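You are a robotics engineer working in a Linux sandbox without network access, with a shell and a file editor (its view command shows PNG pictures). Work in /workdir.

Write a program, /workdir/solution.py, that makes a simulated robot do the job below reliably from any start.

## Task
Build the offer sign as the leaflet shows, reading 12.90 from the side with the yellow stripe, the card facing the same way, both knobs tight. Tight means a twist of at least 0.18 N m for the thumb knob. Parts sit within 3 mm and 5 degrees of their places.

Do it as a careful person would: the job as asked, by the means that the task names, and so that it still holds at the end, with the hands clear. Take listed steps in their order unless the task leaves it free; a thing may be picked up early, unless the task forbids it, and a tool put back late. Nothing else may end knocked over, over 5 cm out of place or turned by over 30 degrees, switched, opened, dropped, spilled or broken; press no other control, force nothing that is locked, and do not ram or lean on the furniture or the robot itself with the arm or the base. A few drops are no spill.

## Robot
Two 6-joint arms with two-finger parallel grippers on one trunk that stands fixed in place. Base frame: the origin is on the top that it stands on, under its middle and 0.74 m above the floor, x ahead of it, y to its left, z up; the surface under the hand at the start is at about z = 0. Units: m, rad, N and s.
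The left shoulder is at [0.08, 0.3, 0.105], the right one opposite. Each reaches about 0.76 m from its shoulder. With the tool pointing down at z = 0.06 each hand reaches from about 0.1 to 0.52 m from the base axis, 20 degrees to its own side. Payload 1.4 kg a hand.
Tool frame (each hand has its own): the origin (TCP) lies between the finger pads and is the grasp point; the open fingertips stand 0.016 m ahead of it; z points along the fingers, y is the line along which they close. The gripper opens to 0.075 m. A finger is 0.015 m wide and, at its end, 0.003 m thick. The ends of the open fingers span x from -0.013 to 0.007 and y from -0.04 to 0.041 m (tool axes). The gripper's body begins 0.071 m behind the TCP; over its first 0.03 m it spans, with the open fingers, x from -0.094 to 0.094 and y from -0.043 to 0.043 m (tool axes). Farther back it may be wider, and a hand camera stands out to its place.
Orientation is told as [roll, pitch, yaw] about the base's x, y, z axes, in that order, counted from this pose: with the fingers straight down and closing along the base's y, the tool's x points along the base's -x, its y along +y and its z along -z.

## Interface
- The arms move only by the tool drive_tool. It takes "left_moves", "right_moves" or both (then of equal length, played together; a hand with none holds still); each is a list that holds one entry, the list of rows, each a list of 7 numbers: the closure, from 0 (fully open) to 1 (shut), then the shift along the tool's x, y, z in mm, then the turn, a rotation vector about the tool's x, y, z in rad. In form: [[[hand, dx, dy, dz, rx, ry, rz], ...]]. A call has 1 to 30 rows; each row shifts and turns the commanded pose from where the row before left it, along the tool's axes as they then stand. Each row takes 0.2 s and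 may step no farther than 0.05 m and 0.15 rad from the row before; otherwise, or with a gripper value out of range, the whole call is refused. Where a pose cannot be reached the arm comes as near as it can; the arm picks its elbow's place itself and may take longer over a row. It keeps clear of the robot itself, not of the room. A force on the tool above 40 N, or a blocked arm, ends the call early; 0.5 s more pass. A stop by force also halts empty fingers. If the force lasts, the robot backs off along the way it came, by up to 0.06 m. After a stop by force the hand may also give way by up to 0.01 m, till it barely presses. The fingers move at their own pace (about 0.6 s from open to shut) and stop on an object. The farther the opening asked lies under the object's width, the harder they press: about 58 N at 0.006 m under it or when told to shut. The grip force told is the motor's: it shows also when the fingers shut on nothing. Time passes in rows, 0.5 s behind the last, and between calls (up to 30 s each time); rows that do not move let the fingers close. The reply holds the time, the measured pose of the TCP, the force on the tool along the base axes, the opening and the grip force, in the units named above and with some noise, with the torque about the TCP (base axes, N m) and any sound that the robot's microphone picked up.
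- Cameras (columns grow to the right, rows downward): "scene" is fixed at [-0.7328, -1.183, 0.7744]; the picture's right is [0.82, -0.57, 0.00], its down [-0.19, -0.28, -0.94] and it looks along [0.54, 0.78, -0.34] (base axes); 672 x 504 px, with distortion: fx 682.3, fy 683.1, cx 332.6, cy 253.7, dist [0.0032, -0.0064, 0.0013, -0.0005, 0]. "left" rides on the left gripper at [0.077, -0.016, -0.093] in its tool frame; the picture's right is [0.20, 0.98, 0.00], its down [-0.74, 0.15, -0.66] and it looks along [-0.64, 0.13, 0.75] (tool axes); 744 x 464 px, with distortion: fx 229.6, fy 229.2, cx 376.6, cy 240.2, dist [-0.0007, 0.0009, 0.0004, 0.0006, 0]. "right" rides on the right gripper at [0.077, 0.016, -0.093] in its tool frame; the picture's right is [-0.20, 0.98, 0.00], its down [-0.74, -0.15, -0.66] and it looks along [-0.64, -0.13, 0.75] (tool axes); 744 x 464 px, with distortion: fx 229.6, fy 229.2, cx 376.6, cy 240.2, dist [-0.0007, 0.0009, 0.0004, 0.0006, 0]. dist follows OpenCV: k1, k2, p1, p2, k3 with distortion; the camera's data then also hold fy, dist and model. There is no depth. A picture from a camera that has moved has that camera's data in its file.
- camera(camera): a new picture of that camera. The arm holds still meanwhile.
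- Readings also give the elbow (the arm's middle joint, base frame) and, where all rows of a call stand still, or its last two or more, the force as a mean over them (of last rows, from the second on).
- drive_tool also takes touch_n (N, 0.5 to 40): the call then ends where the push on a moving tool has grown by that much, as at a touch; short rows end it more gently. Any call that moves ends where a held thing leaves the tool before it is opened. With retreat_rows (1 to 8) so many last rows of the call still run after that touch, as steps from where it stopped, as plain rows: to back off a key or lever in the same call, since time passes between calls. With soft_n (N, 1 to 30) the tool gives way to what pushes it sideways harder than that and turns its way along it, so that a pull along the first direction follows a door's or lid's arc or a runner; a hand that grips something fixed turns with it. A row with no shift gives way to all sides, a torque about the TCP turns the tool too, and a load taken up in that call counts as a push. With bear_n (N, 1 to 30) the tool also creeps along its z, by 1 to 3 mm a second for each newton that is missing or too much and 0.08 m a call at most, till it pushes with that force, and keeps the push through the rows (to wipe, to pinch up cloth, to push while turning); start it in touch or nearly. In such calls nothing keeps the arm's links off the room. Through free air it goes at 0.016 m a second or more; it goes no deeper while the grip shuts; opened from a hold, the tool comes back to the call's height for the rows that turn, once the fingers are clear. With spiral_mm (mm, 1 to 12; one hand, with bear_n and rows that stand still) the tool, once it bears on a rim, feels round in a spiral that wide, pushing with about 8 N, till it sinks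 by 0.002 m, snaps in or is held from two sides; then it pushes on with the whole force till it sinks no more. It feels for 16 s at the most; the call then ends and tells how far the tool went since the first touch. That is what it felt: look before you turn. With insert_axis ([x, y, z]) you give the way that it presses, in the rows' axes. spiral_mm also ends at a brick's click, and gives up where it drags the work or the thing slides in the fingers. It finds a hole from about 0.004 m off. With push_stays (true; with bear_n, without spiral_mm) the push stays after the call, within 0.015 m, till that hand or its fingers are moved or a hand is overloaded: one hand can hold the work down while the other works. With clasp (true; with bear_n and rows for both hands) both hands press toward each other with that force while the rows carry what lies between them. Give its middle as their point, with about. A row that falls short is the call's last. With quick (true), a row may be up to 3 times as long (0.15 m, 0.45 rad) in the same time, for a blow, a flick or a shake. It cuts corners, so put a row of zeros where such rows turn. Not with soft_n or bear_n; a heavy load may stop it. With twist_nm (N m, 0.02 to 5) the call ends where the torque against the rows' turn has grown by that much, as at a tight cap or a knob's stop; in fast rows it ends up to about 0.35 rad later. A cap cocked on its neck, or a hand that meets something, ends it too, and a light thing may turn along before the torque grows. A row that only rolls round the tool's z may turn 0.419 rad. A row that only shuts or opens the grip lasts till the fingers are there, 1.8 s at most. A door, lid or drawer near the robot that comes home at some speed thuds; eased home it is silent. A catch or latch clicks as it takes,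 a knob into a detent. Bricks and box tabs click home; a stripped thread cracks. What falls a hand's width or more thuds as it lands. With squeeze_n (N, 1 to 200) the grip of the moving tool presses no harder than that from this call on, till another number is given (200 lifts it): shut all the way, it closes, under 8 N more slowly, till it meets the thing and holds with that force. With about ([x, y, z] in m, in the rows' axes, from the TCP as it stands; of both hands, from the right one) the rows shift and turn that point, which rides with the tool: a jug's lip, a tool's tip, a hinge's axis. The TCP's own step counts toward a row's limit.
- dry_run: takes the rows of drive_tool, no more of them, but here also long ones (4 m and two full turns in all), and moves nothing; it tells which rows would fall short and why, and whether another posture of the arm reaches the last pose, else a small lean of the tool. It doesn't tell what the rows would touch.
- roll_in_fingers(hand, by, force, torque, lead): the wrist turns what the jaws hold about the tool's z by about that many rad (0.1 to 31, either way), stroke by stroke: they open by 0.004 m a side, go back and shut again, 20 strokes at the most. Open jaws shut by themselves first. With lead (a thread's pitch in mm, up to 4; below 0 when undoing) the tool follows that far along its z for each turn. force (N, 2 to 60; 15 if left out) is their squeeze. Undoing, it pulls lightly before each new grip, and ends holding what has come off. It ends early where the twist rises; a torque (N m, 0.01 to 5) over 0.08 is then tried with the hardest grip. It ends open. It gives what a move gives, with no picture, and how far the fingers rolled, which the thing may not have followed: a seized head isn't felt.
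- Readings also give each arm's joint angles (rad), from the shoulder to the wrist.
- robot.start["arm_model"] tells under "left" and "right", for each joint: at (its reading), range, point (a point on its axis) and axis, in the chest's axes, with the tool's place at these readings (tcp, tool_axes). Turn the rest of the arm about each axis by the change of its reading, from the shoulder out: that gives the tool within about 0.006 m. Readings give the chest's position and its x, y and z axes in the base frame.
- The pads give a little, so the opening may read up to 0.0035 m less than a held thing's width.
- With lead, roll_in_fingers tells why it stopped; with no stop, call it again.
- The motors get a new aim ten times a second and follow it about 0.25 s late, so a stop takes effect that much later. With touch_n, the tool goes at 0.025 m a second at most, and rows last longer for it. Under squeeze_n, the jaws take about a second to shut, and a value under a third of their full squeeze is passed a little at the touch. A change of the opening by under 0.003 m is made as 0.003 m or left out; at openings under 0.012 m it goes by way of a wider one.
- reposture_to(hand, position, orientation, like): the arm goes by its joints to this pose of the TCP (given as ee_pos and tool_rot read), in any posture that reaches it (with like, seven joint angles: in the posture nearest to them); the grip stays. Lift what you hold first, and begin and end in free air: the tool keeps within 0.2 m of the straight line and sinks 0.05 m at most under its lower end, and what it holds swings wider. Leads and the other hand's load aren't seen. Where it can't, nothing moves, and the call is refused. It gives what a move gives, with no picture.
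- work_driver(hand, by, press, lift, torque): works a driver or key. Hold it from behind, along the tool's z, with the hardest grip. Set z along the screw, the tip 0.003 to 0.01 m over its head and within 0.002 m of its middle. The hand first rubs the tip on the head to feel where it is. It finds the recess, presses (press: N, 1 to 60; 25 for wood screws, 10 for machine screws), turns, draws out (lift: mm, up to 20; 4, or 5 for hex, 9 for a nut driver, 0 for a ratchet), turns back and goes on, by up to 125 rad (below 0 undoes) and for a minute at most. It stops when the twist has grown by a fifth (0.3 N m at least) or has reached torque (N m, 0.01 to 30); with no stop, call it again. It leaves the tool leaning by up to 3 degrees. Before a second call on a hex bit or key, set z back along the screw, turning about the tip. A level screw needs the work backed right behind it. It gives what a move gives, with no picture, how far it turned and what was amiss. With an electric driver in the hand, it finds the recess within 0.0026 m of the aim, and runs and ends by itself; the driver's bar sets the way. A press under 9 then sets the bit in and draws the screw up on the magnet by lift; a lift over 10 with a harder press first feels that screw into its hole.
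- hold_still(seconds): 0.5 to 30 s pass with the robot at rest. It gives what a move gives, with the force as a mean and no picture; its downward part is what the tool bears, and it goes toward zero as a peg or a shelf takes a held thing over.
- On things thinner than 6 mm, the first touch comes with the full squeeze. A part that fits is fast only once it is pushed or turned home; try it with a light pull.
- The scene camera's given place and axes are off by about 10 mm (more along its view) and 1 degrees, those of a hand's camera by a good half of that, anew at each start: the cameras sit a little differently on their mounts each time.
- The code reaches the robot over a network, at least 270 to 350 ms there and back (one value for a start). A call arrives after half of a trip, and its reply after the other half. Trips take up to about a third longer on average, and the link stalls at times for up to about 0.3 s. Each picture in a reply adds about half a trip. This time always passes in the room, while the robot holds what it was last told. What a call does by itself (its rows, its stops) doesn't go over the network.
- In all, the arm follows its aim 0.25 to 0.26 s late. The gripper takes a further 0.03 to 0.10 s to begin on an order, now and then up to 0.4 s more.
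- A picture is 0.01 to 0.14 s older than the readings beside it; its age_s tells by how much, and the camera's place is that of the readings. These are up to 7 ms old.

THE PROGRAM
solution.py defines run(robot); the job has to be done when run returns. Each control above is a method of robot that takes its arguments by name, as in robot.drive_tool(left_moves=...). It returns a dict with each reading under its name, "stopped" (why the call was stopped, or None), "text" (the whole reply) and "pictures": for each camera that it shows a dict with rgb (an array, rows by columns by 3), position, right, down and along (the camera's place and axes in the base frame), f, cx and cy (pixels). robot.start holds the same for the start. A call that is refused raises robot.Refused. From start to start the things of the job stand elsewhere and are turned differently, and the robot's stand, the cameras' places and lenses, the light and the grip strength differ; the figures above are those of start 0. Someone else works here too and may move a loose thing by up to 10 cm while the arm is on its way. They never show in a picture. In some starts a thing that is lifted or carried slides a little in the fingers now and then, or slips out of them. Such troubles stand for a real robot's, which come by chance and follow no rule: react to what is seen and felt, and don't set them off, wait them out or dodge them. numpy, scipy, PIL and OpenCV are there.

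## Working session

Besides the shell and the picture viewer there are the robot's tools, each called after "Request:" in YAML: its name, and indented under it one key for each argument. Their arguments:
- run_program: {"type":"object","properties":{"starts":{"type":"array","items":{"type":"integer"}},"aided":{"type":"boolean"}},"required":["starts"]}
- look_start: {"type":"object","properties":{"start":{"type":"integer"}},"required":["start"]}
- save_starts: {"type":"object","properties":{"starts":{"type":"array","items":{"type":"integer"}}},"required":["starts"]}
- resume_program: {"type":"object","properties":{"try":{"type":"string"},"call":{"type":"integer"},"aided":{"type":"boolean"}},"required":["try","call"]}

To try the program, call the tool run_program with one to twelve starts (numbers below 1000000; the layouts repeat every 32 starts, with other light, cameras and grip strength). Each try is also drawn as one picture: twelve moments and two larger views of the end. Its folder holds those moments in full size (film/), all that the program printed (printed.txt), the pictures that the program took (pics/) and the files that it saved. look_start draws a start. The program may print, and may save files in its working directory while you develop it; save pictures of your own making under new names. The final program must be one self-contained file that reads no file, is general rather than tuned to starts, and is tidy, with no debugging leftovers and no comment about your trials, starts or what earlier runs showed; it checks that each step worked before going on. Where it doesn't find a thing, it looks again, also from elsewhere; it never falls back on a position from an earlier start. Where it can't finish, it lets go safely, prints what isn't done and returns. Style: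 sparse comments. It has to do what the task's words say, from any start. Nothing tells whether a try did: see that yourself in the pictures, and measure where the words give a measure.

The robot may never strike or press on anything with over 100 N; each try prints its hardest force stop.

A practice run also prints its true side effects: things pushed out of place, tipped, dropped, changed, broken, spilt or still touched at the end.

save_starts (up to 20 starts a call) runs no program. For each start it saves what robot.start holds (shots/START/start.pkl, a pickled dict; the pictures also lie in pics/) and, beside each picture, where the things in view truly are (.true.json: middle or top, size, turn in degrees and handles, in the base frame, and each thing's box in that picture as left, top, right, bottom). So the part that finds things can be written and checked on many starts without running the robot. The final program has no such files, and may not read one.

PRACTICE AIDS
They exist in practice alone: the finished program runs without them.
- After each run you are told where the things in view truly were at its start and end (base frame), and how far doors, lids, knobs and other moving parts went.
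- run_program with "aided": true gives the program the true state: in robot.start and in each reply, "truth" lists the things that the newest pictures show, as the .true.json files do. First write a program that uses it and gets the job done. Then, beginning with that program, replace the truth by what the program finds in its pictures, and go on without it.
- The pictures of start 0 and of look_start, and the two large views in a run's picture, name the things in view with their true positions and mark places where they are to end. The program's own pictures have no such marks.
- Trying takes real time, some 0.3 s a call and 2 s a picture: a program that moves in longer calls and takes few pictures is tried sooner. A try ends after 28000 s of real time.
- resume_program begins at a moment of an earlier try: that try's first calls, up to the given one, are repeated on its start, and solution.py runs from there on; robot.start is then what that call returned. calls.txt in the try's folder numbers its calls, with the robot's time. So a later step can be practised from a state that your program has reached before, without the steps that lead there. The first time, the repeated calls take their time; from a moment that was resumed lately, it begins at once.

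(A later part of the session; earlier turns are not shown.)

```bash
cd /workdir && cat src/r_job.py src/z_run.py && cat tools/build.py
```

```text
# ---------------------------------------------------------------- the job

class Builder(Raker):
    """Takes the leaflet's steps in their order, and sorts out what goes wrong on the way."""

    def sits(self, thing, seats):
        """Whether a thing lies in one of the seats. Tiles have play along their groove until the row is full."""
        if thing.T is None or thing.arm:
            return False
        errors = np.array([between(np.eye(4), inv(seat.place()) @ thing.T) for seat in seats])
        if thing.shape is KNOB:
            errors[:, 2], errors[:, 5] = np.maximum(errors[:, 2], 0), 0
        if thing in self.tiles:
            errors[:, 0] *= 0.2
        return ((abs(errors[:, :3]).max(1) < 0.003) & (norm(errors[:, 3:]) < 0.08)).any()

    def relocate(self, things, guesses):
        """Find things that have been moved, missed or dropped."""
        first, was, arm = things[0], things[0].pose(), things[0].arm
        if arm:
            self.unhand(arm, was)
            self.drive.line(arm, shifted(arm.tool(), -0.015 * arm.tool()[:3, 2]))
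        if arm or was[2, 3] > LYING:
            self.tumbled.add(first)
        self.find_again(things, guesses)
        if first.T is not None and norm(pos(first.T) - pos(was)) < 0.006:
            self.trusted.add(first)
        for thing in self.loose_things():
            if thing in things and (thing in self.tumbled or thing.T[2, 2] < 0.9):
                self.tumbled.add(thing)
                self.examine(thing)
        self.unread.update(thing for thing in things if thing.name[-1] in PRICE)
        note("found", None, first)

    def seat_for(self, arm, seats):
        """The seat that suits the way a thing now lies in the fingers; None if none does."""
        costs = [seat.cost + self.hold_costs(arm, arm.held, seat.poses())[0] for seat in seats]
        return seats[np.argmin(costs)] if min(costs, default=np.inf) < np.inf else None

    def put_away(self, arm):
        """Set the held thing down where it rests safely: in the holder if it came from there, else on the table."""
        thing = arm.held
        self.park(self.other(arm))
        seat = self.seat_for(arm, [seat for seat in holder_seats(self.holder, thing.shape)
                                   if all(norm(pos(seat.place()) - pos(each.T)) > 0.02 for each in self.stowed)])
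        if seat:
            self.insert(arm, seat)
            self.stowed.append(thing)
            return
        for turns, path in itertools.product(stances_of(thing.shape), (LIFT, LIFT + 0.005 * EZ)):
            spots = np.array([*self.free_spots(thing, turns), self.taken_from])
            spots = spots[pos(spots)[:, 2] < 0.03]
            costs = self.hold_costs(arm, thing, lifted(spots, path))[:, 0] + 3 * norm(pos(spots) - pos(thing.pose()))
            if costs.min(initial=np.inf) < np.inf:
                return self.set_down(arm, Seat(self.base, inv(self.base.T) @ spots[costs.argmin()], path, final=False))
        raise Failure(f"there is no place to set the {thing.name} down")

    def row_stands(self):
        """Whether the last two pictures still show the fitted tiles in their groove."""
        for tile in self.built.intersection(self.tiles):
            if max(self.locate(tile, self.pictures[-2:], tile.scatter(SEATED)), default=1) < 0.3:
                self.built.remove(tile)
                self.lost.append(tile)
        return not self.lost

    def carry(self, thing, plan, seats):
        """Bring a thing that has just been lifted to its seat; if it won't go in, set it down again.

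        A black part that has tumbled and twice fails to go in is taken to be upside down.
        """
        arm, seat = plan.arm, plan.seat
        if isinstance(seat, Meeting):
            self.hand_over(arm, seat)
            arm, seat = thing.arm, self.seat_for(thing.arm, seats)
        for attempt in range(4):
            if seat is None:
                break
            try:
                return self.insert(arm, seat) if seat.final else self.set_down(arm, seat)
            except Trouble as trouble:
                note("trouble: %s" % trouble, None, thing)
                if isinstance(trouble, Astray) or not arm.held:
                    raise
            self.back_out(arm, seat)
            self.loosen(thing, thing.scatter(IN_HAND, TIP))
            self.look_with_both(arm, thing)
            if thing in self.tiles and not self.row_stands():
                self.put_away(arm)
                raise RowUpset("the tiles do not stay in their places")
            self.park(self.other(arm))
            if attempt % 2 and thing in self.tumbled and thing.shape.colour == DARK:
                middle = frame(thing.shape.boxes[0, :3])
                thing.T = thing.T @ middle @ frame(R=rot(0, np.pi)) @ inv(middle)
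            seat = self.seat_for(arm, seats)
        self.put_away(arm)

    def install(self, thing, seats, only_nearer=False):
        self.trusted, self.tried, self.least_room = set(), [], TIGHTEST
        self.built.discard(thing)
        places = [seat.place() for seat in seats[:1] + holder_seats(self.holder, thing.shape)[::4]]
        for _ in range(14):
            try:
                if self.lost:
                    self.relocate(self.lost, places if self.lost[0] is thing else [self.lost[0].pose()])
                    self.lost = []
                if thing.T is None:
                    raise Failure(f"the {thing.name} is nowhere to be seen")
                if thing.arm:
                    self.put_away(thing.arm)
                if thing in self.unread and self.read_again(thing):
                    self.unread.remove(thing)
                if only_nearer and self.in_reach_later(thing):
                    return
                if self.sits(thing, seats):
                    if thing.shape is KNOB:
                        self.tighten(thing)
                    return self.built.add(thing)
                by_table = only_nearer or thing in self.unread
                plan = self.plan(thing, seats, by_table)
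                note("plan", None if plan is None else [plan.cost, plan.arm.side, plan.seat.final, plan.seat.path[-1, 2]], thing)
                if plan:
                    self.fetch(thing, plan)
                    self.carry(thing, plan, [] if by_table else seats)
                    self.pictures = self.pictures[-1:]
                elif stroke := self.best_stroke(thing):
                    self.lost = self.rake(thing, stroke)
                elif self.least_room > GRAZING:
                    self.least_room = GRAZING
                else:
                    raise OutOfReach(f"the {thing.name} is out of reach")
            except Trouble as trouble:
                note("trouble: %s" % trouble, None, thing)
                if isinstance(trouble, Astray):
                    self.lost = [trouble.thing]
        raise Failure(f"the {thing.name} could not be fitted")

    def in_reach_later(self, thing):
        """Whether a thing could still be grasped with the sign in the way."""
        poses = {part: self.base.T @ place(part.shape) for part in (self.card, *self.rails)}
        poses.update({post: self.base.T @ place(POST, x * MM) for post, x in zip(self.posts, (-SPAN, SPAN))})
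        now = {part: part.T for part in poses}
        for part in poses.keys() - {thing}:
            part.T = poses[part]
        count = sum(np.isfinite(self.fetch_costs(arm, thing)).sum() for arm in self.arms)
        for part in now:
            part.T = now[part]
        return count >= 6

    def gather(self):
        """Bring nearer beforehand what the growing sign would put out of reach."""
        for thing in (*self.rails, *self.knobs):
            seats = knob_seats(self.base, SPAN * MM) if thing in self.knobs else rail_seats(self.base, thing.shape, [0])
            with suppress(OutOfReach):
                self.install(thing, seats, only_nearer=True)

    def fit_rail(self, rail, drops):
        self.install(rail, rail_seats(self.base, rail.shape, drops))
        if rail.T[:3, 0] @ self.base.T[:3, 0] < 0:
            rail.T = rail.T @ frame(R=rot(2, np.pi))

    def fit_pair(self, things, seats_at):
        """Fit two like parts at the sign's two ends, each at the end that it is nearer to."""
        for thing, x in zip(sorted(things, key=lambda thing: pos(thing.T) @ self.base.T[:3, 0]), (-SPAN * MM, SPAN * MM)):
            self.install(thing, seats_at(self.base, x))

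    def fit_tiles(self):
        """Fill the row from its middle, then read it once more."""
        row = {tile: tile_seats(self.rails[0], mark) for mark in ".2910" for tile in self.tiles if tile.name[-1] == mark}
        for _ in range(4):
            with suppress(RowUpset):
                for tile, seats in row.items():
                    self.install(tile, seats)
                for tile in row:
                    self.read_again(tile)
                if all(self.sits(tile, seats) for tile, seats in row.items()):
                    return
        raise Failure("the tiles do not stay in their places")

    def find_parts(self):
        self.survey()
        missing = [thing.name for thing in self.things if thing.T is None and thing not in (self.leaflet, *self.tiles)]
        if missing:
            raise Failure("not to be seen: " + ", ".join(missing))
        self.read_tiles()

    def steps(self):
        tile_rail, card_rail, top_rail = self.rails
        return [("finding the parts", self.find_parts),
                ("drawing far parts nearer", self.gather),
                ("the posts", partial(self.fit_pair, self.posts, post_seats)),
                ("the tile rail", partial(self.fit_rail, tile_rail, (0, 0.01, 0.02, 0.035, 0.06))),
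                ("the price", self.fit_tiles),
                ("the card rail", partial(self.fit_rail, card_rail, (0, 0.015))),
                ("the card", lambda: self.install(self.card, card_seats(card_rail))),
                ("the top rail", partial(self.fit_rail, top_rail, (0,))),
                ("the knobs", partial(self.fit_pair, self.knobs, knob_seats))]

    def let_go(self, arm):
        """Lower the held thing till it touches something, and open the fingers there."""
        height = apply(arm.held.pose(), arm.held.shape.rim)[:, 2].min()
        with suppress(Trouble):
            self.drive.line(arm, shifted(arm.tool(), -height * EZ), push=0, touch_n=12)
        self.unhand(arm, arm.held.pose())
        self.drive.grip(arm, arm.gap + OPENING)

    def clear_hand(self, arm):
        """Set down what a hand holds and take the hand away; whether that worked."""
        for attempt in range(4):
            with suppress(Failure):
                if arm.has_lost():
                    self.unhand(arm, arm.held.pose())
                if attempt >= 2:
                    if arm.held:
                        self.let_go(arm)
                    self.drive.rise(arm)
                if arm.held:
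                    self.put_away(arm)
                self.park(arm)
                return True
        return False

    def clear_hands(self):
        for arm in sorted(self.arms, key=lambda arm: arm.held is None):
            if not self.clear_hand(arm):
                print(f"Not done: taking the {arm.name} hand away")
def run(robot):
    job = Builder(robot)
    steps = job.steps()
    try:
        while steps:
            steps[0][1]()
            steps.pop(0)
        print("The sign is built.")
    except Exception as error:
        print(f"Not done: {', '.join(name for name, _ in steps)} ({error})")
    job.clear_hands()
import glob,sys,os
def source(extra=()):
    return '\n\n'.join(open(f).read().rstrip('\n')+'\n' for f in sorted(glob.glob('/workdir/src/[a-z]*.py'))+list(extra))
def load(extra=()):
    """build the library as module 'sol'"""
    os.makedirs('/tmp/b',exist_ok=True);p='/tmp/b/sol%d.py'%os.getpid();open(p,'w').write(source(extra))
    import importlib.util
    sp=importlib.util.spec_from_file_location('sol',p);m=importlib.util.module_from_spec(sp);sys.modules['sol']=m;sp.loader.exec_module(m)
    import numpy as np;np.set_printoptions(precision=4,suppress=True,linewidth=170)
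    return m
if __name__=='__main__':
    s=source(sys.argv[1:])
    if len(sys.argv)==1: s=''.join(l for l in s.splitlines(True) if not l.lstrip().startswith(('note(','keep(')))
    open('/workdir/solution.py','w').write(s)
```

```bash
cd /workdir && export OMP_NUM_THREADS=1 && python - <<'E'
import sys; sys.path.insert(0,'tools')
from ed import *
rep('n_seats','''    clear, push = 0.007 * np.sign(x) * (mark != "."), -0.001 * np.sign(x) * (mark in "10")
    local = inv(place(TILE_RAIL)) @ place(shape, x)
    end = [(clear, 0, 0.01), (push, 0, 0.01), (push, 0, 0)] + [(-1.5 * push, 0, 0)] * (mark in "10")
''','''    outer = mark in "10"
    clear, push, back = np.sign(x) * np.array([7 * (mark != "."), -0.3 * outer, 1.5]) * MM
    local = inv(place(TILE_RAIL)) @ place(shape, x)
    end = [(clear, 0, 0.01), (push, 0, 0.01), (push, 0, 0)] + [(back, 0, 0)] * outer
''',1)
E
grep -n "outer" src/n_seats.py; python tools/build.py dev/common.py dev/r_all.py && python -c "import solution" && cat dev/r_all.py dev/common.py
```

```text
15:    return np.outer(heights, EZ)
32:    The outer ones push the row together till they drop into the groove, and then slide back to its ends.
35:    outer = mark in "10"
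36:    clear, push, back = np.sign(x) * np.array([7 * (mark != "."), -0.3 * outer, 1.5]) * MM
38:    end = [(clear, 0, 0.01), (push, 0, 0.01), (push, 0, 0)] + [(back, 0, 0)] * outer
def drive_steps(job,robot,first=0):
    t0=time.process_time();steps=job.steps()
    try:
        for k,(name,step) in enumerate(steps):
            if k<first: continue
            say('=====',name,'call',robot.n,'cpu',round(time.process_time()-t0),'clock',robot.last.get('clock'))
            step();dump(job,'s%d.pkl'%k,None if k==0 else 3)
            if k==0: print('BAD',faults(job,list(robot.truth.values())))
        print('DONE')
    except Exception as e:
        print('FAILED in',name,repr(e));say(traceback.format_exc());dump(job,'fail.pkl')
    try: job.clear_hands()
    except Exception as e: print('clear',repr(e));say(traceback.format_exc())
    import resource
    print('cpu',round(time.process_time()-t0),'calls',robot.n,'rss',resource.getrusage(0).ru_maxrss//1024)
def run(robot):
    robot=Rec(robot);job=JOB[0]=Builder(robot);drive_steps(job,robot)
import pickle, time, io, os, sys, traceback
NAMES={'sign base':'base','post holder':'holder','sign post':'post','offer card':'card','thumb knob':'knob','offer sign leaflet':'leaflet'}
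def tname(n): return NAMES.get(n,'tile' if n.endswith('tile') else n)
class Rec:
    """counts calls, keeps the truth"""
    def __init__(self, robot):
        self._r=robot; self.start=robot.start; self.Refused=robot.Refused; self.n=0; self.log=[]; self.truth={}; self.last=robot.start
        self._t(robot.start)
    def _t(self,r):
        for t in r.get('truth') or []:
            for k in [k for k,o in self.truth.items() if k[0]==t['name'] and (t['name'] not in('sign post','thumb knob') or np.linalg.norm(np.subtract(o['centre'],t['centre']))<0.02)]: del self.truth[k]
            self.truth[(t['name'],tuple(t['centre']))]=t
        if r.get('truth') is not None: self.now=r['truth']
    def __getattr__(self,n):
        f=getattr(self._r,n)
        def g(**kw):
            try: r=f(**kw)
            except self.Refused as e:
                print('REFUSED',n,e);raise
            self.n+=1;self._t(r)
            if r.get('clock',0)>LIMIT[0]: LIMIT[0]+=300;raise RuntimeError('dev time limit')
            if n!='camera': self.last=r
            if r.get('stopped'): print('STOP',self.n,r['stopped'])
            odd=[l for l in r.get('text','').split('\n') if any(w in l for w in('reach','sound','hear','short','clear of'))]
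            if odd: say('ODD',self.n,odd)
            return r
        return g
def shapes():
    out={k:v for k,v in globals().items() if isinstance(v,Shape)};out.update({'T'+k:v for k,v in TILES.items()});return out
class Pk(pickle.Pickler):
    def persistent_id(self,o):
        if isinstance(o,Shape): return ('shape',[k for k,v in shapes().items() if v is o][0])
        if isinstance(o,Rec): return ('robot',0)
        if isinstance(o,type) and globals().get(o.__name__) is o and o.__module__==Shape.__module__: return ('cls',o.__name__)
        return None
class Upk(pickle.Unpickler):
    robot=None
    def persistent_load(self,p): return shapes()[p[1]] if p[0]=='shape' else globals()[p[1]] if p[0]=='cls' else self.robot
def dump(job,name,keep=None):
    j=copy.copy(job);j.pools={}
    def slim(p):
        p=copy.copy(p)
        for k in('colours','free','window'): p.__dict__.pop(k,None)
        return p
    j.pictures=[slim(p) for p in (job.pictures if keep is None else job.pictures[-keep:])];j.windows={a:slim(p) for a,p in job.windows.items()}
    j.truth=list(job.drive.robot.truth.values());j.call=job.drive.robot.n
    with open(name,'wb') as f: Pk(f).dump(j)
def restore(name,robot=None):
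    u=Upk(open(name,'rb'));u.robot=robot;j=u.load();j.pools={a:posture_pool(a) for a in j.arms}
    if robot is not None: robot.n=j.call;j.drive.take(robot.start)
    return j
def tpose(t): return frame(t['centre'],rot(2,np.radians(t['yaw'])))
def same(x,t):
    n=tname(t['name'])
    return x.name==n or n=='tile' and len(x.name)==6 and x.name[:5]=='tile '
def compare(job,truth):
    tb=[t for t in truth if t['name']=='sign base'][0];G=tpose(tb)@inv(job.base.T);out=[]
    for t in truth:
        c=[x for x in job.things if same(x,t)]
        if not c: continue
        c=[x for x in c if x.T is not None]
        if not c: out.append((t['name'],None));continue
        x=min(c,key=lambda x:norm(pos(G@x.pose())-t['centre']));P=G@x.pose()
        out.append((t['name'],(pos(P)-t['centre'])/MM,np.degrees(wrap(yaw_of(P)-np.radians(t['yaw']))),x))
    return out
def faults(job,truth):
    bad=[]
    for n,e,*r in compare(job,truth):
        if e is None or norm(e)>(4 if 'leaf' not in n else 45): bad.append((n,None if e is None else np.round(e).tolist()))
        elif tname(n)=='tile' and len(r[1].name)==6 and MARK[n.split()[1]] in PRICE and (r[1].name[-1]!=MARK[n.split()[1]] or abs(r[0])>12): bad.append((n,r[1].name,round(r[0])))
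        elif tname(n)=='card' and abs(r[0])>12: bad.append((n,round(r[0])))
    return bad
LIMIT=[4000];LOOKS=[];JOB=[None];TILT=[0];LOG=[None]
def say(*a):
    if LOG[0] is None: LOG[0]=open('log.txt','w')
    print(*a,file=LOG[0],flush=True)
def r1(v,k=1000): return np.round(np.asarray(v,float)*k,1).tolist()
def truth_of(job,thing):
    """true pose (yaw only) in the belief's frame, from the newest reply that listed it"""
    rob=job.drive.robot;tr=list(rob.truth.values());tb=[t for t in tr if t['name']=='sign base']
    if not tb: return None
    G=job.base.T@inv(tpose(tb[0]));P=thing.pose()
    c=[t for t in getattr(rob,'now',[]) if same(thing,t)]
    if not c: return None
    t=min(c,key=lambda t:norm(pos(G@tpose(t))-pos(P)));T=G@tpose(t);TILT[0]=t.get('tilt')
    return T if norm(pos(T)-pos(P))<0.05 else None
def note(what,val,thing):
    job=JOB[0]
    if job is None: return print(what,val)
    s='%4d %s %s'%(job.drive.robot.n,what,np.round(val,4) if val is not None else None)
    if thing is not None and thing.T is not None:
        B=inv(job.base.T);P=B@thing.pose();T=truth_of(job,thing)
        s+=' %s bel %s tilt %s yaw %.1f'%(thing.name,r1(pos(P)+[0,0,.018]),r1(P[:2,2]),np.degrees(yaw_of(P)))
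        if T is not None: s+=' err %s %.1f t%s'%(r1(pos(P)-pos(B@T)),np.degrees(wrap(yaw_of(P)-yaw_of(B@T),QUARTER)),TILT[0])
        if T is not None and thing.arm: s+=' hand %s'%r1(apply(inv(thing.arm.tool()),pos(T)))
    if what=='both': LOOKS.append((job.drive.robot.n,truth_of(job,thing),TILT[0]));pickle.dump(LOOKS,open('truths.pkl','wb'))
    say(s)
def resume(path,robot,cls):
    robot=Rec(robot);job=restore(path,robot);job.__class__=cls;JOB[0]=job
    for t in job.truth: robot.truth[(t['name'],tuple(t['centre']))]=t
    return robot,job
def fix_gauge(job):
    job.correct(np.eye(len(job.cov))[job.base.slots],1e10*np.eye(6),np.zeros(6))
MARK=dict(one='1',two='2',nine='9',zero='0',three='3',six='6',point='.')
def true_tiles(job):
    tr=list(job.drive.robot.truth.values());G=job.base.T@inv(tpose([t for t in tr if t['name']=='sign base'][0]));out={}
    for t in tr:
        if tname(t['name'])=='tile':
            m=MARK[t['name'].split()[1]];T=G@tpose(t);x=min(job.tiles,key=lambda x:norm(pos(x.T)-pos(T)));x.shape=TILES[m];job.put(x,T);out[m]=x
    return out
def install(job,thing,seats):
    for _ in range(4):
        plan=job.plan(thing,seats);arm,seat=plan.arm,plan.seat;t=seat.poses()[-1]@plan.grasp
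        say('PLAN',thing.name,arm.name,round(plan.cost,2),'w',plan.width,'final',seat.final,'tilt',int(np.degrees(np.arccos(-t[2,2]))*np.sign(t[2,0]+1e-9)),r1(apply(plan.grasp,TIP)))
        job.fetch(thing,plan)
        if seat.final:
            job.hover(arm,seat);job.lower(arm,seat);job.release(arm,seat.bearer.T@seat.local);note('watched',job.look(job.other(arm))[thing],thing);return
        job.go(arm,arm.solve(seat.poses()[0]@inv(thing.T)));note('over',job.look(arm)[thing],thing)
        job.drive.line(arm,shifted(seat.poses()[-1],-0.002*EZ)@inv(thing.T),push=0);note('set',None,thing)
        job.release(arm,seat.poses()[-1]);job.put(thing,seat.poses()[-1]);note('again',job.look(arm)[thing],thing)
def keep(job,arm,thing):
    """state before a look with both cameras, for offline tests"""
    if JOB[0] is None or not hasattr(job.drive.robot,'n'): return
    j=copy.copy(job);j.pools={};j.pictures=[];j.windows={};j.call=job.drive.robot.n;j.truth=list(job.drive.robot.truth.values());j.focus=arm,thing
    with open('looks.pkl','ab') as f: Pk(f).dump(j)
```

Request:
run_program:
  starts: [201,202,203,204,205,206,207,208,209,210,211,230]
  aided: true

```text
start 201: the program ran to its end; ended at 2358 s after 1033 calls; force stops 0; side effects: none; picture: runs/039_start201/film.png
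truly, at the start (base frame, m): tile rail middle [0.288, 0.268, 0.007], turned -87.0 degrees; card rail middle [0.373, 0.339, 0.01], turned -89.0 degrees; top rail middle [0.452, 0.249, 0.006], turned -91.0 degrees; sign post middle [0.357, -0.036, 0.091], turned -81.0 degrees; sign post middle [0.367, -0.095, 0.091], turned -81.0 degrees; offer card middle [0.406, -0.059, 0.043], turned -81.0 degrees; figure one tile middle [0.336, -0.279, 0.025], turned -17.0 degrees; figure two tile middle [0.108, 0.053, 0.025], turned 20.0 degrees; decimal point tile middle [0.162, -0.282, 0.025], turned 80.0 degrees; figure zero tile middle [0.483, -0.07, 0.025], turned -12.0 degrees; thumb knob middle [0.63, 0.123, 0.01], turned -60.0 degrees; thumb knob middle [0.577, 0.256, 0.01], turned -55.0 degrees; figure three tile middle [0.315, -0.35, 0.025], turned -86.0 degrees; figure six tile middle [0.235, -0.28, 0.025], turned -92.0 degrees; offer sign leaflet middle [0.624, -0.2, 0.133], turned -90.0 degrees; post holder middle [0.382, -0.063, 0.012], turned -81.0 degrees
truly, at the end (base frame, m): tile rail middle [0.25, 0.0, 0.047], turned -90.0 degrees; card rail middle [0.25, 0.0, 0.104], turned 90.0 degrees; top rail middle [0.25, 0.0, 0.168], turned -90.0 degrees; sign post middle [0.25, -0.1, 0.099], turned -93.0 degrees; offer card middle [0.25, 0.0, 0.136], turned -90.0 degrees; figure zero tile middle [0.25, -0.061, 0.073], turned -90.0 degrees; thumb knob middle [0.25, -0.1, 0.184], turned -130.0 degrees; thumb knob middle [0.25, 0.1, 0.184], turned -138.0 degrees; lane divider middle [0.27, -0.649, 0.026], turned -92.0 degrees; figure three tile middle [0.315, -0.35, 0.025], turned -86.0 degrees; figure six tile middle [0.235, -0.28, 0.025], turned -92.0 degrees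; lane divider middle [0.27, -0.696, 0.026], turned -89.0 degrees; violet price fence middle [0.38, -0.665, 0.026], turned -90.0 degrees; lane divider middle [0.27, -0.743, 0.026], turned -91.0 degrees; aloe price fence middle [0.42, -0.665, 0.026], turned -90.0 degrees
BAD []
DONE
cpu 107 calls 1033 rss 494

start 202: the program ran to its end; ended at 2448 s after 1073 calls; force stops 0; side effects: none; picture: runs/039_start202/film.png
truly, at the start (base frame, m): tile rail middle [0.536, 0.098, 0.007], turned 72.0 degrees; card rail middle [0.42, 0.257, 0.01], turned 84.0 degrees; top rail middle [0.221, 0.139, 0.006], turned -25.0 degrees; sign post middle [0.345, -0.052, 0.091], turned -86.0 degrees; sign post middle [0.349, -0.112, 0.091], turned -86.0 degrees; offer card middle [0.391, -0.079, 0.043], turned -86.0 degrees; figure one tile middle [0.277, -0.35, 0.025], turned 127.0 degrees; figure two tile middle [0.362, -0.332, 0.025], turned -91.0 degrees; decimal point tile middle [0.432, -0.364, 0.025], turned -5.0 degrees; figure nine tile middle [0.359, -0.437, 0.025], turned -145.0 degrees; figure zero tile middle [0.149, -0.51, 0.025], turned -53.0 degrees; thumb knob middle [0.549, -0.146, 0.01], turned -78.0 degrees; thumb knob middle [0.351, 0.234, 0.01], turned 161.0 degrees; sign base middle [0.25, -0.15, 0.018], turned -90.0 degrees; figure six tile middle [0.235, -0.43, 0.025], turned -92.0 degrees; post holder middle [0.367, -0.081, 0.012], turned -86.0 degrees
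truly, at the end (base frame, m): tile rail middle [0.25, -0.15, 0.047], turned 90.0 degrees; card rail middle [0.25, -0.15, 0.104], turned 90.0 degrees; top rail middle [0.25, -0.15, 0.168], turned -90.0 degrees; sign post middle [0.25, -0.05, 0.099], turned -3.0 degrees; sign post middle [0.25, -0.25, 0.099], turned -93.0 degrees; offer card middle [0.25, -0.15, 0.136], turned -90.0 degrees; figure one tile middle [0.25, -0.086, 0.073], turned -90.0 degrees; figure two tile middle [0.25, -0.12, 0.073], turned -90.0 degrees; decimal point tile middle [0.25, -0.146, 0.073], turned -90.0 degrees; figure nine tile middle [0.25, -0.173, 0.073], turned -90.0 degrees; figure zero tile middle [0.25, -0.211, 0.073], turned -91.0 degrees; thumb knob middle [0.25, -0.25, 0.184], turned -43.0 degrees; thumb knob middle [0.25, -0.05, 0.184], turned 144.0 degrees; figure six tile middle [0.235, -0.43, 0.025], turned -92.0 degrees; figure three tile middle [0.315, -0.5, 0.025], turned -86.0 degrees
BAD []
DONE
cpu 99 calls 1073 rss 445

start 203: the program ran to its end; ended at 2482 s after 1126 calls; force stops 0; side effects: none; picture: runs/039_start203/film.png
truly, at the start (base frame, m): tile rail middle [0.225, 0.71, 0.007], turned -98.0 degrees; card rail middle [0.03, 0.551, 0.01], turned -49.0 degrees; top rail middle [0.504, 0.599, 0.006], turned 96.0 degrees; sign post middle [0.368, 0.393, 0.091], turned -89.0 degrees; sign post middle [0.369, 0.333, 0.091], turned -89.0 degrees; offer card middle [0.412, 0.364, 0.043], turned -89.0 degrees; figure one tile middle [0.394, 0.061, 0.025], turned 94.0 degrees; figure two tile middle [0.283, 0.162, 0.025], turned -173.0 degrees; decimal point tile middle [0.349, 0.142, 0.025], turned 63.0 degrees; figure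 nine tile middle [0.173, -0.043, 0.025], turned -138.0 degrees; figure zero tile middle [0.314, 0.088, 0.025], turned 103.0 degrees; thumb knob middle [0.303, 0.587, 0.01], turned -155.0 degrees; thumb knob middle [0.44, 0.741, 0.01], turned -99.0 degrees; violet price fence middle [0.38, -0.315, 0.026], turned -90.0 degrees; aloe price fence middle [0.42, -0.315, 0.026], turned -90.0 degrees; peach price fence middle [0.46, -0.315, 0.026], turned -90.0 degrees
truly, at the end (base frame, m): tile rail middle [0.25, 0.35, 0.047], turned -90.0 degrees; card rail middle [0.25, 0.35, 0.104], turned -90.0 degrees; top rail middle [0.25, 0.35, 0.168], turned -90.0 degrees; sign post middle [0.25, 0.45, 0.099], turned -92.0 degrees; sign post middle [0.25, 0.25, 0.099], turned -93.0 degrees; offer card middle [0.25, 0.351, 0.136], turned -90.0 degrees; figure one tile middle [0.25, 0.414, 0.073], turned -90.0 degrees; figure two tile middle [0.25, 0.38, 0.073], turned -90.0 degrees; decimal point tile middle [0.25, 0.354, 0.073], turned -90.0 degrees; figure nine tile middle [0.25, 0.327, 0.073], turned -90.0 degrees; figure zero tile middle [0.25, 0.289, 0.073], turned -90.0 degrees; thumb knob middle [0.25, 0.25, 0.184], turned 140.0 degrees; thumb knob middle [0.25, 0.45, 0.184], turned -172.0 degrees; lane divider middle [0.27, -0.393, 0.026], turned -91.0 degrees; back stop middle [0.38, -0.425, 0.048], turned -90.0 degrees; lane divider middle [0.27, -0.346, 0.026], turned -89.0 degrees
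BAD []
DONE
cpu 101 calls 1126 rss 516

start 204: the program ran to its end; ended at 2294 s after 982 calls; force stops 0; side effects: none; picture: runs/039_start204/film.png
truly, at the start (base frame, m): tile rail middle [0.312, 0.319, 0.007], turned -92.0 degrees; card rail middle [0.385, 0.253, 0.01], turned -84.0 degrees; top rail middle [0.484, 0.209, 0.006], turned 70.0 degrees; sign post middle [0.368, -0.047, 0.091], turned -81.0 degrees; sign post middle [0.378, -0.106, 0.091], turned -81.0 degrees; offer card middle [0.416, -0.069, 0.043], turned -81.0 degrees; figure one tile middle [0.199, -0.381, 0.025], turned -120.0 degrees; figure two tile middle [0.301, -0.325, 0.025], turned 130.0 degrees; decimal point tile middle [0.272, -0.409, 0.025], turned -103.0 degrees; figure nine tile middle [0.147, -0.198, 0.025], turned -103.0 degrees; figure zero tile middle [0.161, -0.075, 0.025], turned -60.0 degrees; thumb knob middle [0.131, 0.038, 0.01], turned -127.0 degrees; figure three tile middle [0.315, -0.4, 0.025], turned -86.0 degrees; figure six tile middle [0.235, -0.33, 0.025], turned -92.0 degrees; offer sign leaflet middle [0.631, -0.296, 0.133], turned -90.0 degrees; post holder middle [0.393, -0.073, 0.012], turned -81.0 degrees
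truly, at the end (base frame, m): tile rail middle [0.25, -0.05, 0.047], turned -90.0 degrees; card rail middle [0.25, -0.05, 0.104], turned -90.0 degrees; top rail middle [0.251, -0.05, 0.168], turned -90.0 degrees; sign post middle [0.25, 0.05, 0.099], turned -92.0 degrees; sign post middle [0.25, -0.15, 0.099], turned -92.0 degrees; offer card middle [0.25, -0.05, 0.136], turned -90.0 degrees; figure one tile middle [0.25, 0.014, 0.073], turned -90.0 degrees; figure two tile middle [0.25, -0.019, 0.073], turned -90.0 degrees; decimal point tile middle [0.25, -0.045, 0.073], turned -90.0 degrees; figure nine tile middle [0.25, -0.071, 0.073], turned -91.0 degrees; figure zero tile middle [0.25, -0.109, 0.073], turned -91.0 degrees; thumb knob middle [0.25, -0.15, 0.184], turned 159.0 degrees; thumb knob middle [0.25, 0.05, 0.184], turned -137.0 degrees; figure three tile middle [0.315, -0.4, 0.025], turned -86.0 degrees; figure six tile middle [0.235, -0.33, 0.025], turned -92.0 degrees; lane divider middle [0.27, -0.699, 0.026], turned -92.0 degrees
BAD []
DONE
cpu 104 calls 982 rss 533

start 205: the program ran to its end; ended at 2359 s after 1015 calls; force stops 0; side effects: none; picture: runs/039_start205/film.png
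truly, at the start (base frame, m): tile rail middle [0.282, 0.266, 0.007], turned -90.0 degrees; card rail middle [0.362, 0.219, 0.01], turned -88.0 degrees; top rail middle [0.553, 0.238, 0.006], turned 145.0 degrees; sign post middle [0.415, -0.01, 0.091], turned -90.0 degrees; sign post middle [0.416, -0.07, 0.091], turned -90.0 degrees; offer card middle [0.459, -0.04, 0.043], turned -90.0 degrees; figure one tile middle [0.344, -0.273, 0.025], turned -161.0 degrees; figure two tile middle [0.419, -0.217, 0.025], turned -9.0 degrees; decimal point tile middle [0.392, -0.176, 0.025], turned 149.0 degrees; figure nine tile middle [0.144, 0.058, 0.025], turned -49.0 degrees; figure zero tile middle [0.48, -0.242, 0.025], turned -91.0 degrees; thumb knob middle [0.099, 0.119, 0.01], turned 94.0 degrees; thumb knob middle [0.345, -0.052, 0.01], turned 75.0 degrees; figure three tile middle [0.315, -0.4, 0.025], turned -86.0 degrees; figure six tile middle [0.235, -0.33, 0.025], turned -92.0 degrees; offer sign leaflet middle [0.619, -0.209, 0.133], turned -89.0 degrees
truly, at the end (base frame, m): tile rail middle [0.25, -0.05, 0.047], turned 90.0 degrees; card rail middle [0.25, -0.05, 0.104], turned -90.0 degrees; top rail middle [0.251, -0.049, 0.168], turned 90.0 degrees; sign post middle [0.25, 0.05, 0.099], turned 178.0 degrees; sign post middle [0.25, -0.15, 0.099], turned -92.0 degrees; thumb knob middle [0.25, 0.05, 0.184], turned -173.0 degrees; thumb knob middle [0.25, -0.15, 0.184], turned 13.0 degrees; figure three tile middle [0.315, -0.4, 0.025], turned -86.0 degrees; figure six tile middle [0.235, -0.33, 0.025], turned -92.0 degrees; lane divider middle [0.27, -0.699, 0.026], turned -92.0 degrees; lane divider middle [0.27, -0.746, 0.026], turned -89.0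 degrees; violet price fence middle [0.38, -0.715, 0.026], turned -90.0 degrees
BAD []
DONE
cpu 101 calls 1015 rss 484

start 206: the program ran to its end; ended at 2743 s after 1259 calls; force stops 0; side effects: none; picture: runs/039_start206/film.png
truly, at the start (base frame, m): tile rail middle [0.289, 0.394, 0.007], turned -82.0 degrees; card rail middle [0.388, 0.358, 0.01], turned -86.0 degrees; top rail middle [0.486, 0.209, 0.006], turned -79.0 degrees; sign post middle [0.336, 0.073, 0.091], turned -90.0 degrees; sign post middle [0.337, 0.013, 0.091], turned -90.0 degrees; offer card middle [0.38, 0.044, 0.043], turned -90.0 degrees; figure one tile middle [0.426, -0.306, 0.025], turned 6.0 degrees; figure two tile middle [0.408, -0.15, 0.025], turned -24.0 degrees; decimal point tile middle [0.275, -0.201, 0.025], turned 10.0 degrees; figure nine tile middle [0.429, -0.052, 0.025], turned 55.0 degrees; figure zero tile middle [0.256, -0.344, 0.025], turned -92.0 degrees; thumb knob middle [0.187, 0.351, 0.01], turned 96.0 degrees; thumb knob middle [0.074, 0.113, 0.01], turned 42.0 degrees; figure three tile middle [0.315, -0.3, 0.025], turned -86.0 degrees; figure six tile middle [0.235, -0.23, 0.025], turned -92.0 degrees; offer sign leaflet middle [0.58, -0.203, 0.133], turned -95.0 degrees
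truly, at the end (base frame, m): tile rail middle [0.25, 0.05, 0.047], turned -90.0 degrees; card rail middle [0.25, 0.05, 0.104], turned 90.0 degrees; top rail middle [0.25, 0.051, 0.168], turned -90.0 degrees; sign post middle [0.25, 0.15, 0.099], turned -92.0 degrees; sign post middle [0.25, -0.05, 0.099], turned -92.0 degrees; offer card middle [0.25, 0.05, 0.136], turned -90.0 degrees; figure one tile middle [0.25, 0.114, 0.073], turned -90.0 degrees; figure two tile middle [0.25, 0.079, 0.073], turned -89.0 degrees; decimal point tile middle [0.25, 0.053, 0.073], turned -90.0 degrees; figure nine tile middle [0.25, 0.025, 0.073], turned -91.0 degrees; figure zero tile middle [0.249, -0.011, 0.073], turned -90.0 degrees; thumb knob middle [0.25, 0.15, 0.184], turned -70.0 degrees; thumb knob middle [0.25, -0.05, 0.184], turned 167.0 degrees; lane divider middle [0.27, -0.599, 0.026], turned -92.0 degrees; lane divider middle [0.27, -0.646, 0.026], turned -89.0 degrees; lane divider middle [0.27, -0.693, 0.026], turned -91.0 degrees
BAD []
DONE
cpu 152 calls 1259 rss 499

start 207: the program ran to its end; ended at 2766 s after 1212 calls; force stops 0; side effects: none; picture: runs/039_start207/film.png
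truly, at the start (base frame, m): tile rail middle [0.094, 0.492, 0.007], turned -13.0 degrees; card rail middle [0.281, 0.364, 0.01], turned -4.0 degrees; top rail middle [0.513, 0.29, 0.006], turned -86.0 degrees; sign post middle [0.392, 0.196, 0.091], turned -92.0 degrees; sign post middle [0.39, 0.136, 0.091], turned -92.0 degrees; offer card middle [0.435, 0.164, 0.043], turned -92.0 degrees; figure one tile middle [0.309, -0.076, 0.025], turned 98.0 degrees; figure two tile middle [0.407, 0.03, 0.025], turned -26.0 degrees; decimal point tile middle [0.065, -0.077, 0.025], turned -9.0 degrees; figure nine tile middle [0.204, -0.196, 0.025], turned -80.0 degrees; figure zero tile middle [0.359, -0.06, 0.025], turned -87.0 degrees; thumb knob middle [0.391, 0.568, 0.01], turned -5.0 degrees; thumb knob middle [0.286, 0.421, 0.01], turned -66.0 degrees; figure three tile middle [0.315, -0.2, 0.025], turned -86.0 degrees; post holder middle [0.411, 0.165, 0.012], turned -92.0 degrees; sign base middle [0.25, 0.15, 0.018], turned -90.0 degrees
truly, at the end (base frame, m): tile rail middle [0.25, 0.15, 0.047], turned -90.0 degrees; card rail middle [0.25, 0.15, 0.104], turned -90.0 degrees; top rail middle [0.249, 0.15, 0.168], turned -90.0 degrees; sign post middle [0.25, 0.25, 0.099], turned -92.0 degrees; sign post middle [0.25, 0.05, 0.099], turned 177.0 degrees; offer card middle [0.25, 0.15, 0.136], turned -90.0 degrees; figure one tile middle [0.25, 0.214, 0.073], turned -90.0 degrees; figure two tile middle [0.25, 0.181, 0.073], turned -90.0 degrees; figure nine tile middle [0.25, 0.128, 0.073], turned -89.0 degrees; figure zero tile middle [0.25, 0.09, 0.073], turned -90.0 degrees; thumb knob middle [0.25, 0.25, 0.184], turned -63.0 degrees; thumb knob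 middle [0.25, 0.05, 0.184], turned -98.0 degrees; lane divider middle [0.27, -0.499, 0.026], turned -92.0 degrees; lane divider middle [0.27, -0.546, 0.026], turned -89.0 degrees; lane divider middle [0.27, -0.593, 0.026], turned -91.0 degrees; violet price fence middle [0.38, -0.515, 0.026], turned -90.0 degrees
BAD []
DONE
cpu 113 calls 1212 rss 527

start 208: the program ran to its end; ended at 2601 s after 1136 calls; force stops 0; side effects: none; picture: runs/039_start208/film.png
truly, at the start (base frame, m): tile rail middle [0.138, 0.121, 0.007], turned 94.0 degrees; card rail middle [0.386, 0.269, 0.01], turned -87.0 degrees; top rail middle [0.509, 0.043, 0.006], turned 116.0 degrees; sign post middle [0.359, -0.057, 0.091], turned -87.0 degrees; sign post middle [0.362, -0.117, 0.091], turned -87.0 degrees; offer card middle [0.405, -0.084, 0.043], turned -87.0 degrees; figure one tile middle [0.22, -0.327, 0.025], turned 177.0 degrees; figure two tile middle [0.405, -0.24, 0.025], turned 92.0 degrees; decimal point tile middle [0.364, -0.56, 0.025], turned -24.0 degrees; figure nine tile middle [0.335, -0.6, 0.025], turned 178.0 degrees; figure zero tile middle [0.061, -0.529, 0.025], turned -41.0 degrees; thumb knob middle [0.199, 0.099, 0.01], turned 46.0 degrees; thumb knob middle [0.135, -0.074, 0.01], turned -35.0 degrees; offer sign leaflet middle [0.589, -0.428, 0.133], turned -81.0 degrees; figure six tile middle [0.235, -0.43, 0.025], turned -92.0 degrees; sign base middle [0.25, -0.15, 0.018], turned -90.0 degrees
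truly, at the end (base frame, m): tile rail middle [0.25, -0.15, 0.047], turned 90.0 degrees; card rail middle [0.25, -0.15, 0.104], turned 90.0 degrees; top rail middle [0.251, -0.15, 0.168], turned 90.0 degrees; sign post middle [0.25, -0.05, 0.099], turned -2.0 degrees; sign post middle [0.25, -0.25, 0.099], turned -92.0 degrees; offer card middle [0.25, -0.15, 0.136], turned -90.0 degrees; figure one tile middle [0.25, -0.086, 0.073], turned -91.0 degrees; figure two tile middle [0.25, -0.119, 0.073], turned -91.0 degrees; decimal point tile middle [0.25, -0.145, 0.073], turned -91.0 degrees; figure nine tile middle [0.25, -0.172, 0.073], turned -91.0 degrees; figure zero tile middle [0.25, -0.21, 0.073], turned -91.0 degrees; thumb knob middle [0.25, -0.05, 0.184], turned 24.0 degrees; thumb knob middle [0.25, -0.25, 0.184], turned -138.0 degrees; figure six tile middle [0.235, -0.43, 0.025], turned -92.0 degrees; figure three tile middle [0.315, -0.5, 0.025], turned -86.0 degrees
BAD []
DONE
cpu 111 calls 1136 rss 448

start 209: the program ran to its end; ended at 2389 s after 1109 calls; force stops 0; side effects: none; picture: runs/039_start209/film.png
truly, at the start (base frame, m): tile rail middle [0.317, 0.201, 0.007], turned -94.0 degrees; card rail middle [0.15, 0.16, 0.01], turned 84.0 degrees; top rail middle [0.493, 0.136, 0.006], turned 100.0 degrees; sign post middle [0.382, -0.115, 0.091], turned -77.0 degrees; sign post middle [0.395, -0.174, 0.091], turned -77.0 degrees; offer card middle [0.431, -0.135, 0.043], turned -77.0 degrees; figure one tile middle [0.035, -0.512, 0.025], turned 4.0 degrees; figure two tile middle [0.181, -0.381, 0.025], turned -23.0 degrees; decimal point tile middle [0.5, -0.329, 0.025], turned -5.0 degrees; figure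 nine tile middle [0.103, -0.116, 0.025], turned 137.0 degrees; figure zero tile middle [0.365, -0.41, 0.025], turned 75.0 degrees; thumb knob middle [0.39, 0.244, 0.01], turned 20.0 degrees; thumb knob middle [0.524, -0.06, 0.01], turned 94.0 degrees; post holder middle [0.408, -0.14, 0.012], turned -77.0 degrees; offer sign leaflet middle [0.632, -0.327, 0.133], turned -90.0 degrees; figure six tile middle [0.235, -0.43, 0.025], turned -92.0 degrees
truly, at the end (base frame, m): tile rail middle [0.25, -0.15, 0.047], turned -90.0 degrees; card rail middle [0.25, -0.15, 0.104], turned 90.0 degrees; top rail middle [0.25, -0.15, 0.168], turned 90.0 degrees; sign post middle [0.25, -0.05, 0.099], turned -3.0 degrees; sign post middle [0.25, -0.25, 0.099], turned -93.0 degrees; offer card middle [0.25, -0.15, 0.136], turned -90.0 degrees; figure one tile middle [0.25, -0.086, 0.073], turned -90.0 degrees; figure two tile middle [0.25, -0.12, 0.073], turned -90.0 degrees; decimal point tile middle [0.25, -0.146, 0.073], turned -90.0 degrees; figure nine tile middle [0.25, -0.173, 0.073], turned -89.0 degrees; figure zero tile middle [0.25, -0.21, 0.073], turned -90.0 degrees; thumb knob middle [0.25, -0.05, 0.184], turned -98.0 degrees; thumb knob middle [0.25, -0.25, 0.184], turned 56.0 degrees; figure six tile middle [0.235, -0.43, 0.025], turned -92.0 degrees; figure three tile middle [0.315, -0.5, 0.025], turned -86.0 degrees
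BAD []
DONE
cpu 104 calls 1109 rss 496

start 210: the program ran to its end; ended at 2360 s after 1017 calls; force stops 0; side effects: none; picture: runs/039_start210/film.png
truly, at the start (base frame, m): tile rail middle [0.323, 0.472, 0.007], turned -89.0 degrees; card rail middle [0.162, 0.534, 0.01], turned 112.0 degrees; top rail middle [0.536, 0.426, 0.006], turned 172.0 degrees; sign post middle [0.363, 0.062, 0.091], turned -78.0 degrees; sign post middle [0.376, 0.003, 0.091], turned -78.0 degrees; offer card middle [0.412, 0.042, 0.043], turned -78.0 degrees; figure one tile middle [0.128, -0.141, 0.025], turned 15.0 degrees; figure two tile middle [0.219, -0.27, 0.025], turned -70.0 degrees; decimal point tile middle [0.49, 0.097, 0.025], turned 167.0 degrees; figure nine tile middle [0.303, -0.071, 0.025], turned -80.0 degrees; figure zero tile middle [0.148, 0.056, 0.025], turned -101.0 degrees; thumb knob middle [0.443, 0.264, 0.01], turned -44.0 degrees; thumb knob middle [0.281, 0.317, 0.01], turned -34.0 degrees; sign base middle [0.25, 0.15, 0.018], turned -90.0 degrees; violet price fence middle [0.38, -0.515, 0.026], turned -90.0 degrees; aloe price fence middle [0.42, -0.515, 0.026], turned -90.0 degrees
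truly, at the end (base frame, m): tile rail middle [0.25, 0.15, 0.047], turned 90.0 degrees; card rail middle [0.25, 0.15, 0.104], turned -90.0 degrees; top rail middle [0.251, 0.15, 0.168], turned 90.0 degrees; sign post middle [0.25, 0.25, 0.099], turned -2.0 degrees; sign post middle [0.25, 0.05, 0.099], turned -93.0 degrees; offer card middle [0.25, 0.15, 0.136], turned -90.0 degrees; figure one tile middle [0.25, 0.214, 0.073], turned -90.0 degrees; figure two tile middle [0.25, 0.18, 0.073], turned -90.0 degrees; decimal point tile middle [0.25, 0.154, 0.073], turned -90.0 degrees; figure nine tile middle [0.25, 0.127, 0.073], turned -90.0 degrees; figure zero tile middle [0.25, 0.088, 0.073], turned -90.0 degrees; thumb knob middle [0.25, 0.05, 0.184], turned -96.0 degrees; thumb knob middle [0.25, 0.25, 0.184], turned 35.0 degrees; lane divider middle [0.27, -0.499, 0.026], turned -92.0 degrees; violet price fence middle [0.38, -0.515, 0.026], turned -90.0 degrees; back stop middle [0.38, -0.625, 0.048], turned -90.0 degrees
BAD []
DONE
cpu 97 calls 1017 rss 537

start 211: the program ran to its end; ended at 2472 s after 1107 calls; force stops 0; side effects: none; picture: runs/039_start211/film.png
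truly, at the start (base frame, m): tile rail middle [0.231, 0.262, 0.007], turned -90.0 degrees; card rail middle [0.337, 0.149, 0.01], turned -89.0 degrees; top rail middle [0.51, 0.209, 0.006], turned -123.0 degrees; sign post middle [0.36, -0.135, 0.091], turned -94.0 degrees; sign post middle [0.355, -0.195, 0.091], turned -94.0 degrees; offer card middle [0.401, -0.168, 0.043], turned -94.0 degrees; figure one tile middle [0.355, -0.399, 0.025], turned -92.0 degrees; figure two tile middle [0.217, -0.246, 0.025], turned 162.0 degrees; decimal point tile middle [0.167, -0.016, 0.025], turned 40.0 degrees; figure nine tile middle [0.265, -0.488, 0.025], turned -24.0 degrees; figure zero tile middle [0.308, -0.307, 0.025], turned -163.0 degrees; thumb knob middle [0.111, 0.01, 0.01], turned 109.0 degrees; thumb knob middle [0.162, 0.118, 0.01], turned 57.0 degrees; figure three tile middle [0.315, -0.4, 0.025], turned -86.0 degrees; post holder middle [0.377, -0.166, 0.012], turned -94.0 degrees; figure six tile middle [0.235, -0.33, 0.025], turned -92.0 degrees
truly, at the end (base frame, m): tile rail middle [0.25, -0.05, 0.047], turned 90.0 degrees; card rail middle [0.25, -0.05, 0.104], turned -90.0 degrees; top rail middle [0.25, -0.049, 0.168], turned 90.0 degrees; sign post middle [0.25, 0.05, 0.099], turned -2.0 degrees; sign post middle [0.25, -0.15, 0.099], turned -92.0 degrees; offer card middle [0.25, -0.05, 0.136], turned -90.0 degrees; figure one tile middle [0.251, 0.014, 0.073], turned -90.0 degrees; figure two tile middle [0.25, -0.019, 0.073], turned -90.0 degrees; decimal point tile middle [0.25, -0.045, 0.073], turned -90.0 degrees; figure nine tile middle [0.25, -0.072, 0.073], turned -90.0 degrees; figure zero tile middle [0.25, -0.11, 0.073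], turned -91.0 degrees; thumb knob middle [0.25, -0.15, 0.184], turned 2.0 degrees; thumb knob middle [0.25, 0.05, 0.184], turned -42.0 degrees; figure three tile middle [0.315, -0.4, 0.025], turned -86.0 degrees; figure six tile middle [0.235, -0.33, 0.025], turned -92.0 degrees; lane divider middle [0.27, -0.699, 0.026], turned -92.0 degrees
BAD []
DONE
cpu 109 calls 1107 rss 453

start 230: the program ran to its end; ended at 742 s after 323 calls; force stops 0; side effects: none; picture: runs/039_start230/film.png
truly, at the start (base frame, m): tile rail middle [0.445, 0.396, 0.007], turned 115.0 degrees; card rail middle [0.579, 0.257, 0.01], turned -135.0 degrees; top rail middle [0.647, 0.254, 0.006], turned -135.0 degrees; sign post middle [0.463, 0.066, 0.091], turned -156.0 degrees; sign post middle [0.408, 0.042, 0.091], turned -156.0 degrees; offer card middle [0.453, 0.013, 0.043], turned -156.0 degrees; figure one tile middle [0.327, -0.047, 0.025], turned -168.0 degrees; figure two tile middle [0.147, -0.151, 0.025], turned 74.0 degrees; decimal point tile middle [0.223, -0.065, 0.025], turned 7.0 degrees; figure nine tile middle [0.282, -0.203, 0.025], turned -162.0 degrees; figure zero tile middle [0.045, 0.079, 0.025], turned 19.0 degrees; thumb knob middle [0.677, -0.011, 0.01], turned 120.0 degrees; thumb knob middle [0.45, 0.24, 0.01], turned 6.0 degrees; sign base middle [0.283, 0.141, 0.018], turned -135.0 degrees; offer sign leaflet middle [0.392, -0.289, 0.133], turned -135.0 degrees; post holder middle [0.443, 0.035, 0.012], turned -156.0 degrees
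truly, at the end (base frame, m): tile rail middle [0.283, 0.141, 0.047], turned 45.0 degrees; card rail middle [0.579, 0.257, 0.01], turned -135.0 degrees; top rail middle [0.647, 0.254, 0.006], turned -135.0 degrees; sign post middle [0.353, 0.212, 0.099], turned -135.0 degrees; sign post middle [0.212, 0.071, 0.099], turned -135.0 degrees; offer card middle [0.453, 0.013, 0.043], turned -156.0 degrees; figure one tile middle [0.327, -0.047, 0.025], turned -168.0 degrees; figure two tile middle [0.377, 0.265, 0.007], turned 55.0 degrees; decimal point tile middle [0.285, 0.143, 0.073], turned -135.0 degrees; figure nine tile middle [0.282, -0.203, 0.025], turned -162.0 degrees; figure zero tile middle [0.045, 0.079, 0.025], turned 19.0 degrees; thumb knob middle [0.677, -0.011, 0.01], turned 120.0 degrees; thumb knob middle [0.45, 0.24, 0.01], turned 6.0 degrees; offer sign leaflet middle [0.392, -0.289, 0.133], turned -135.0 degrees
BAD []
STOP 293 stopped in row 1 (left hand): the held thing left the tool; the commanded pose is now the measured one
FAILED in the price OutOfReach('the tile 2 is out of reach')
cpu 64 calls 323 rss 509
```

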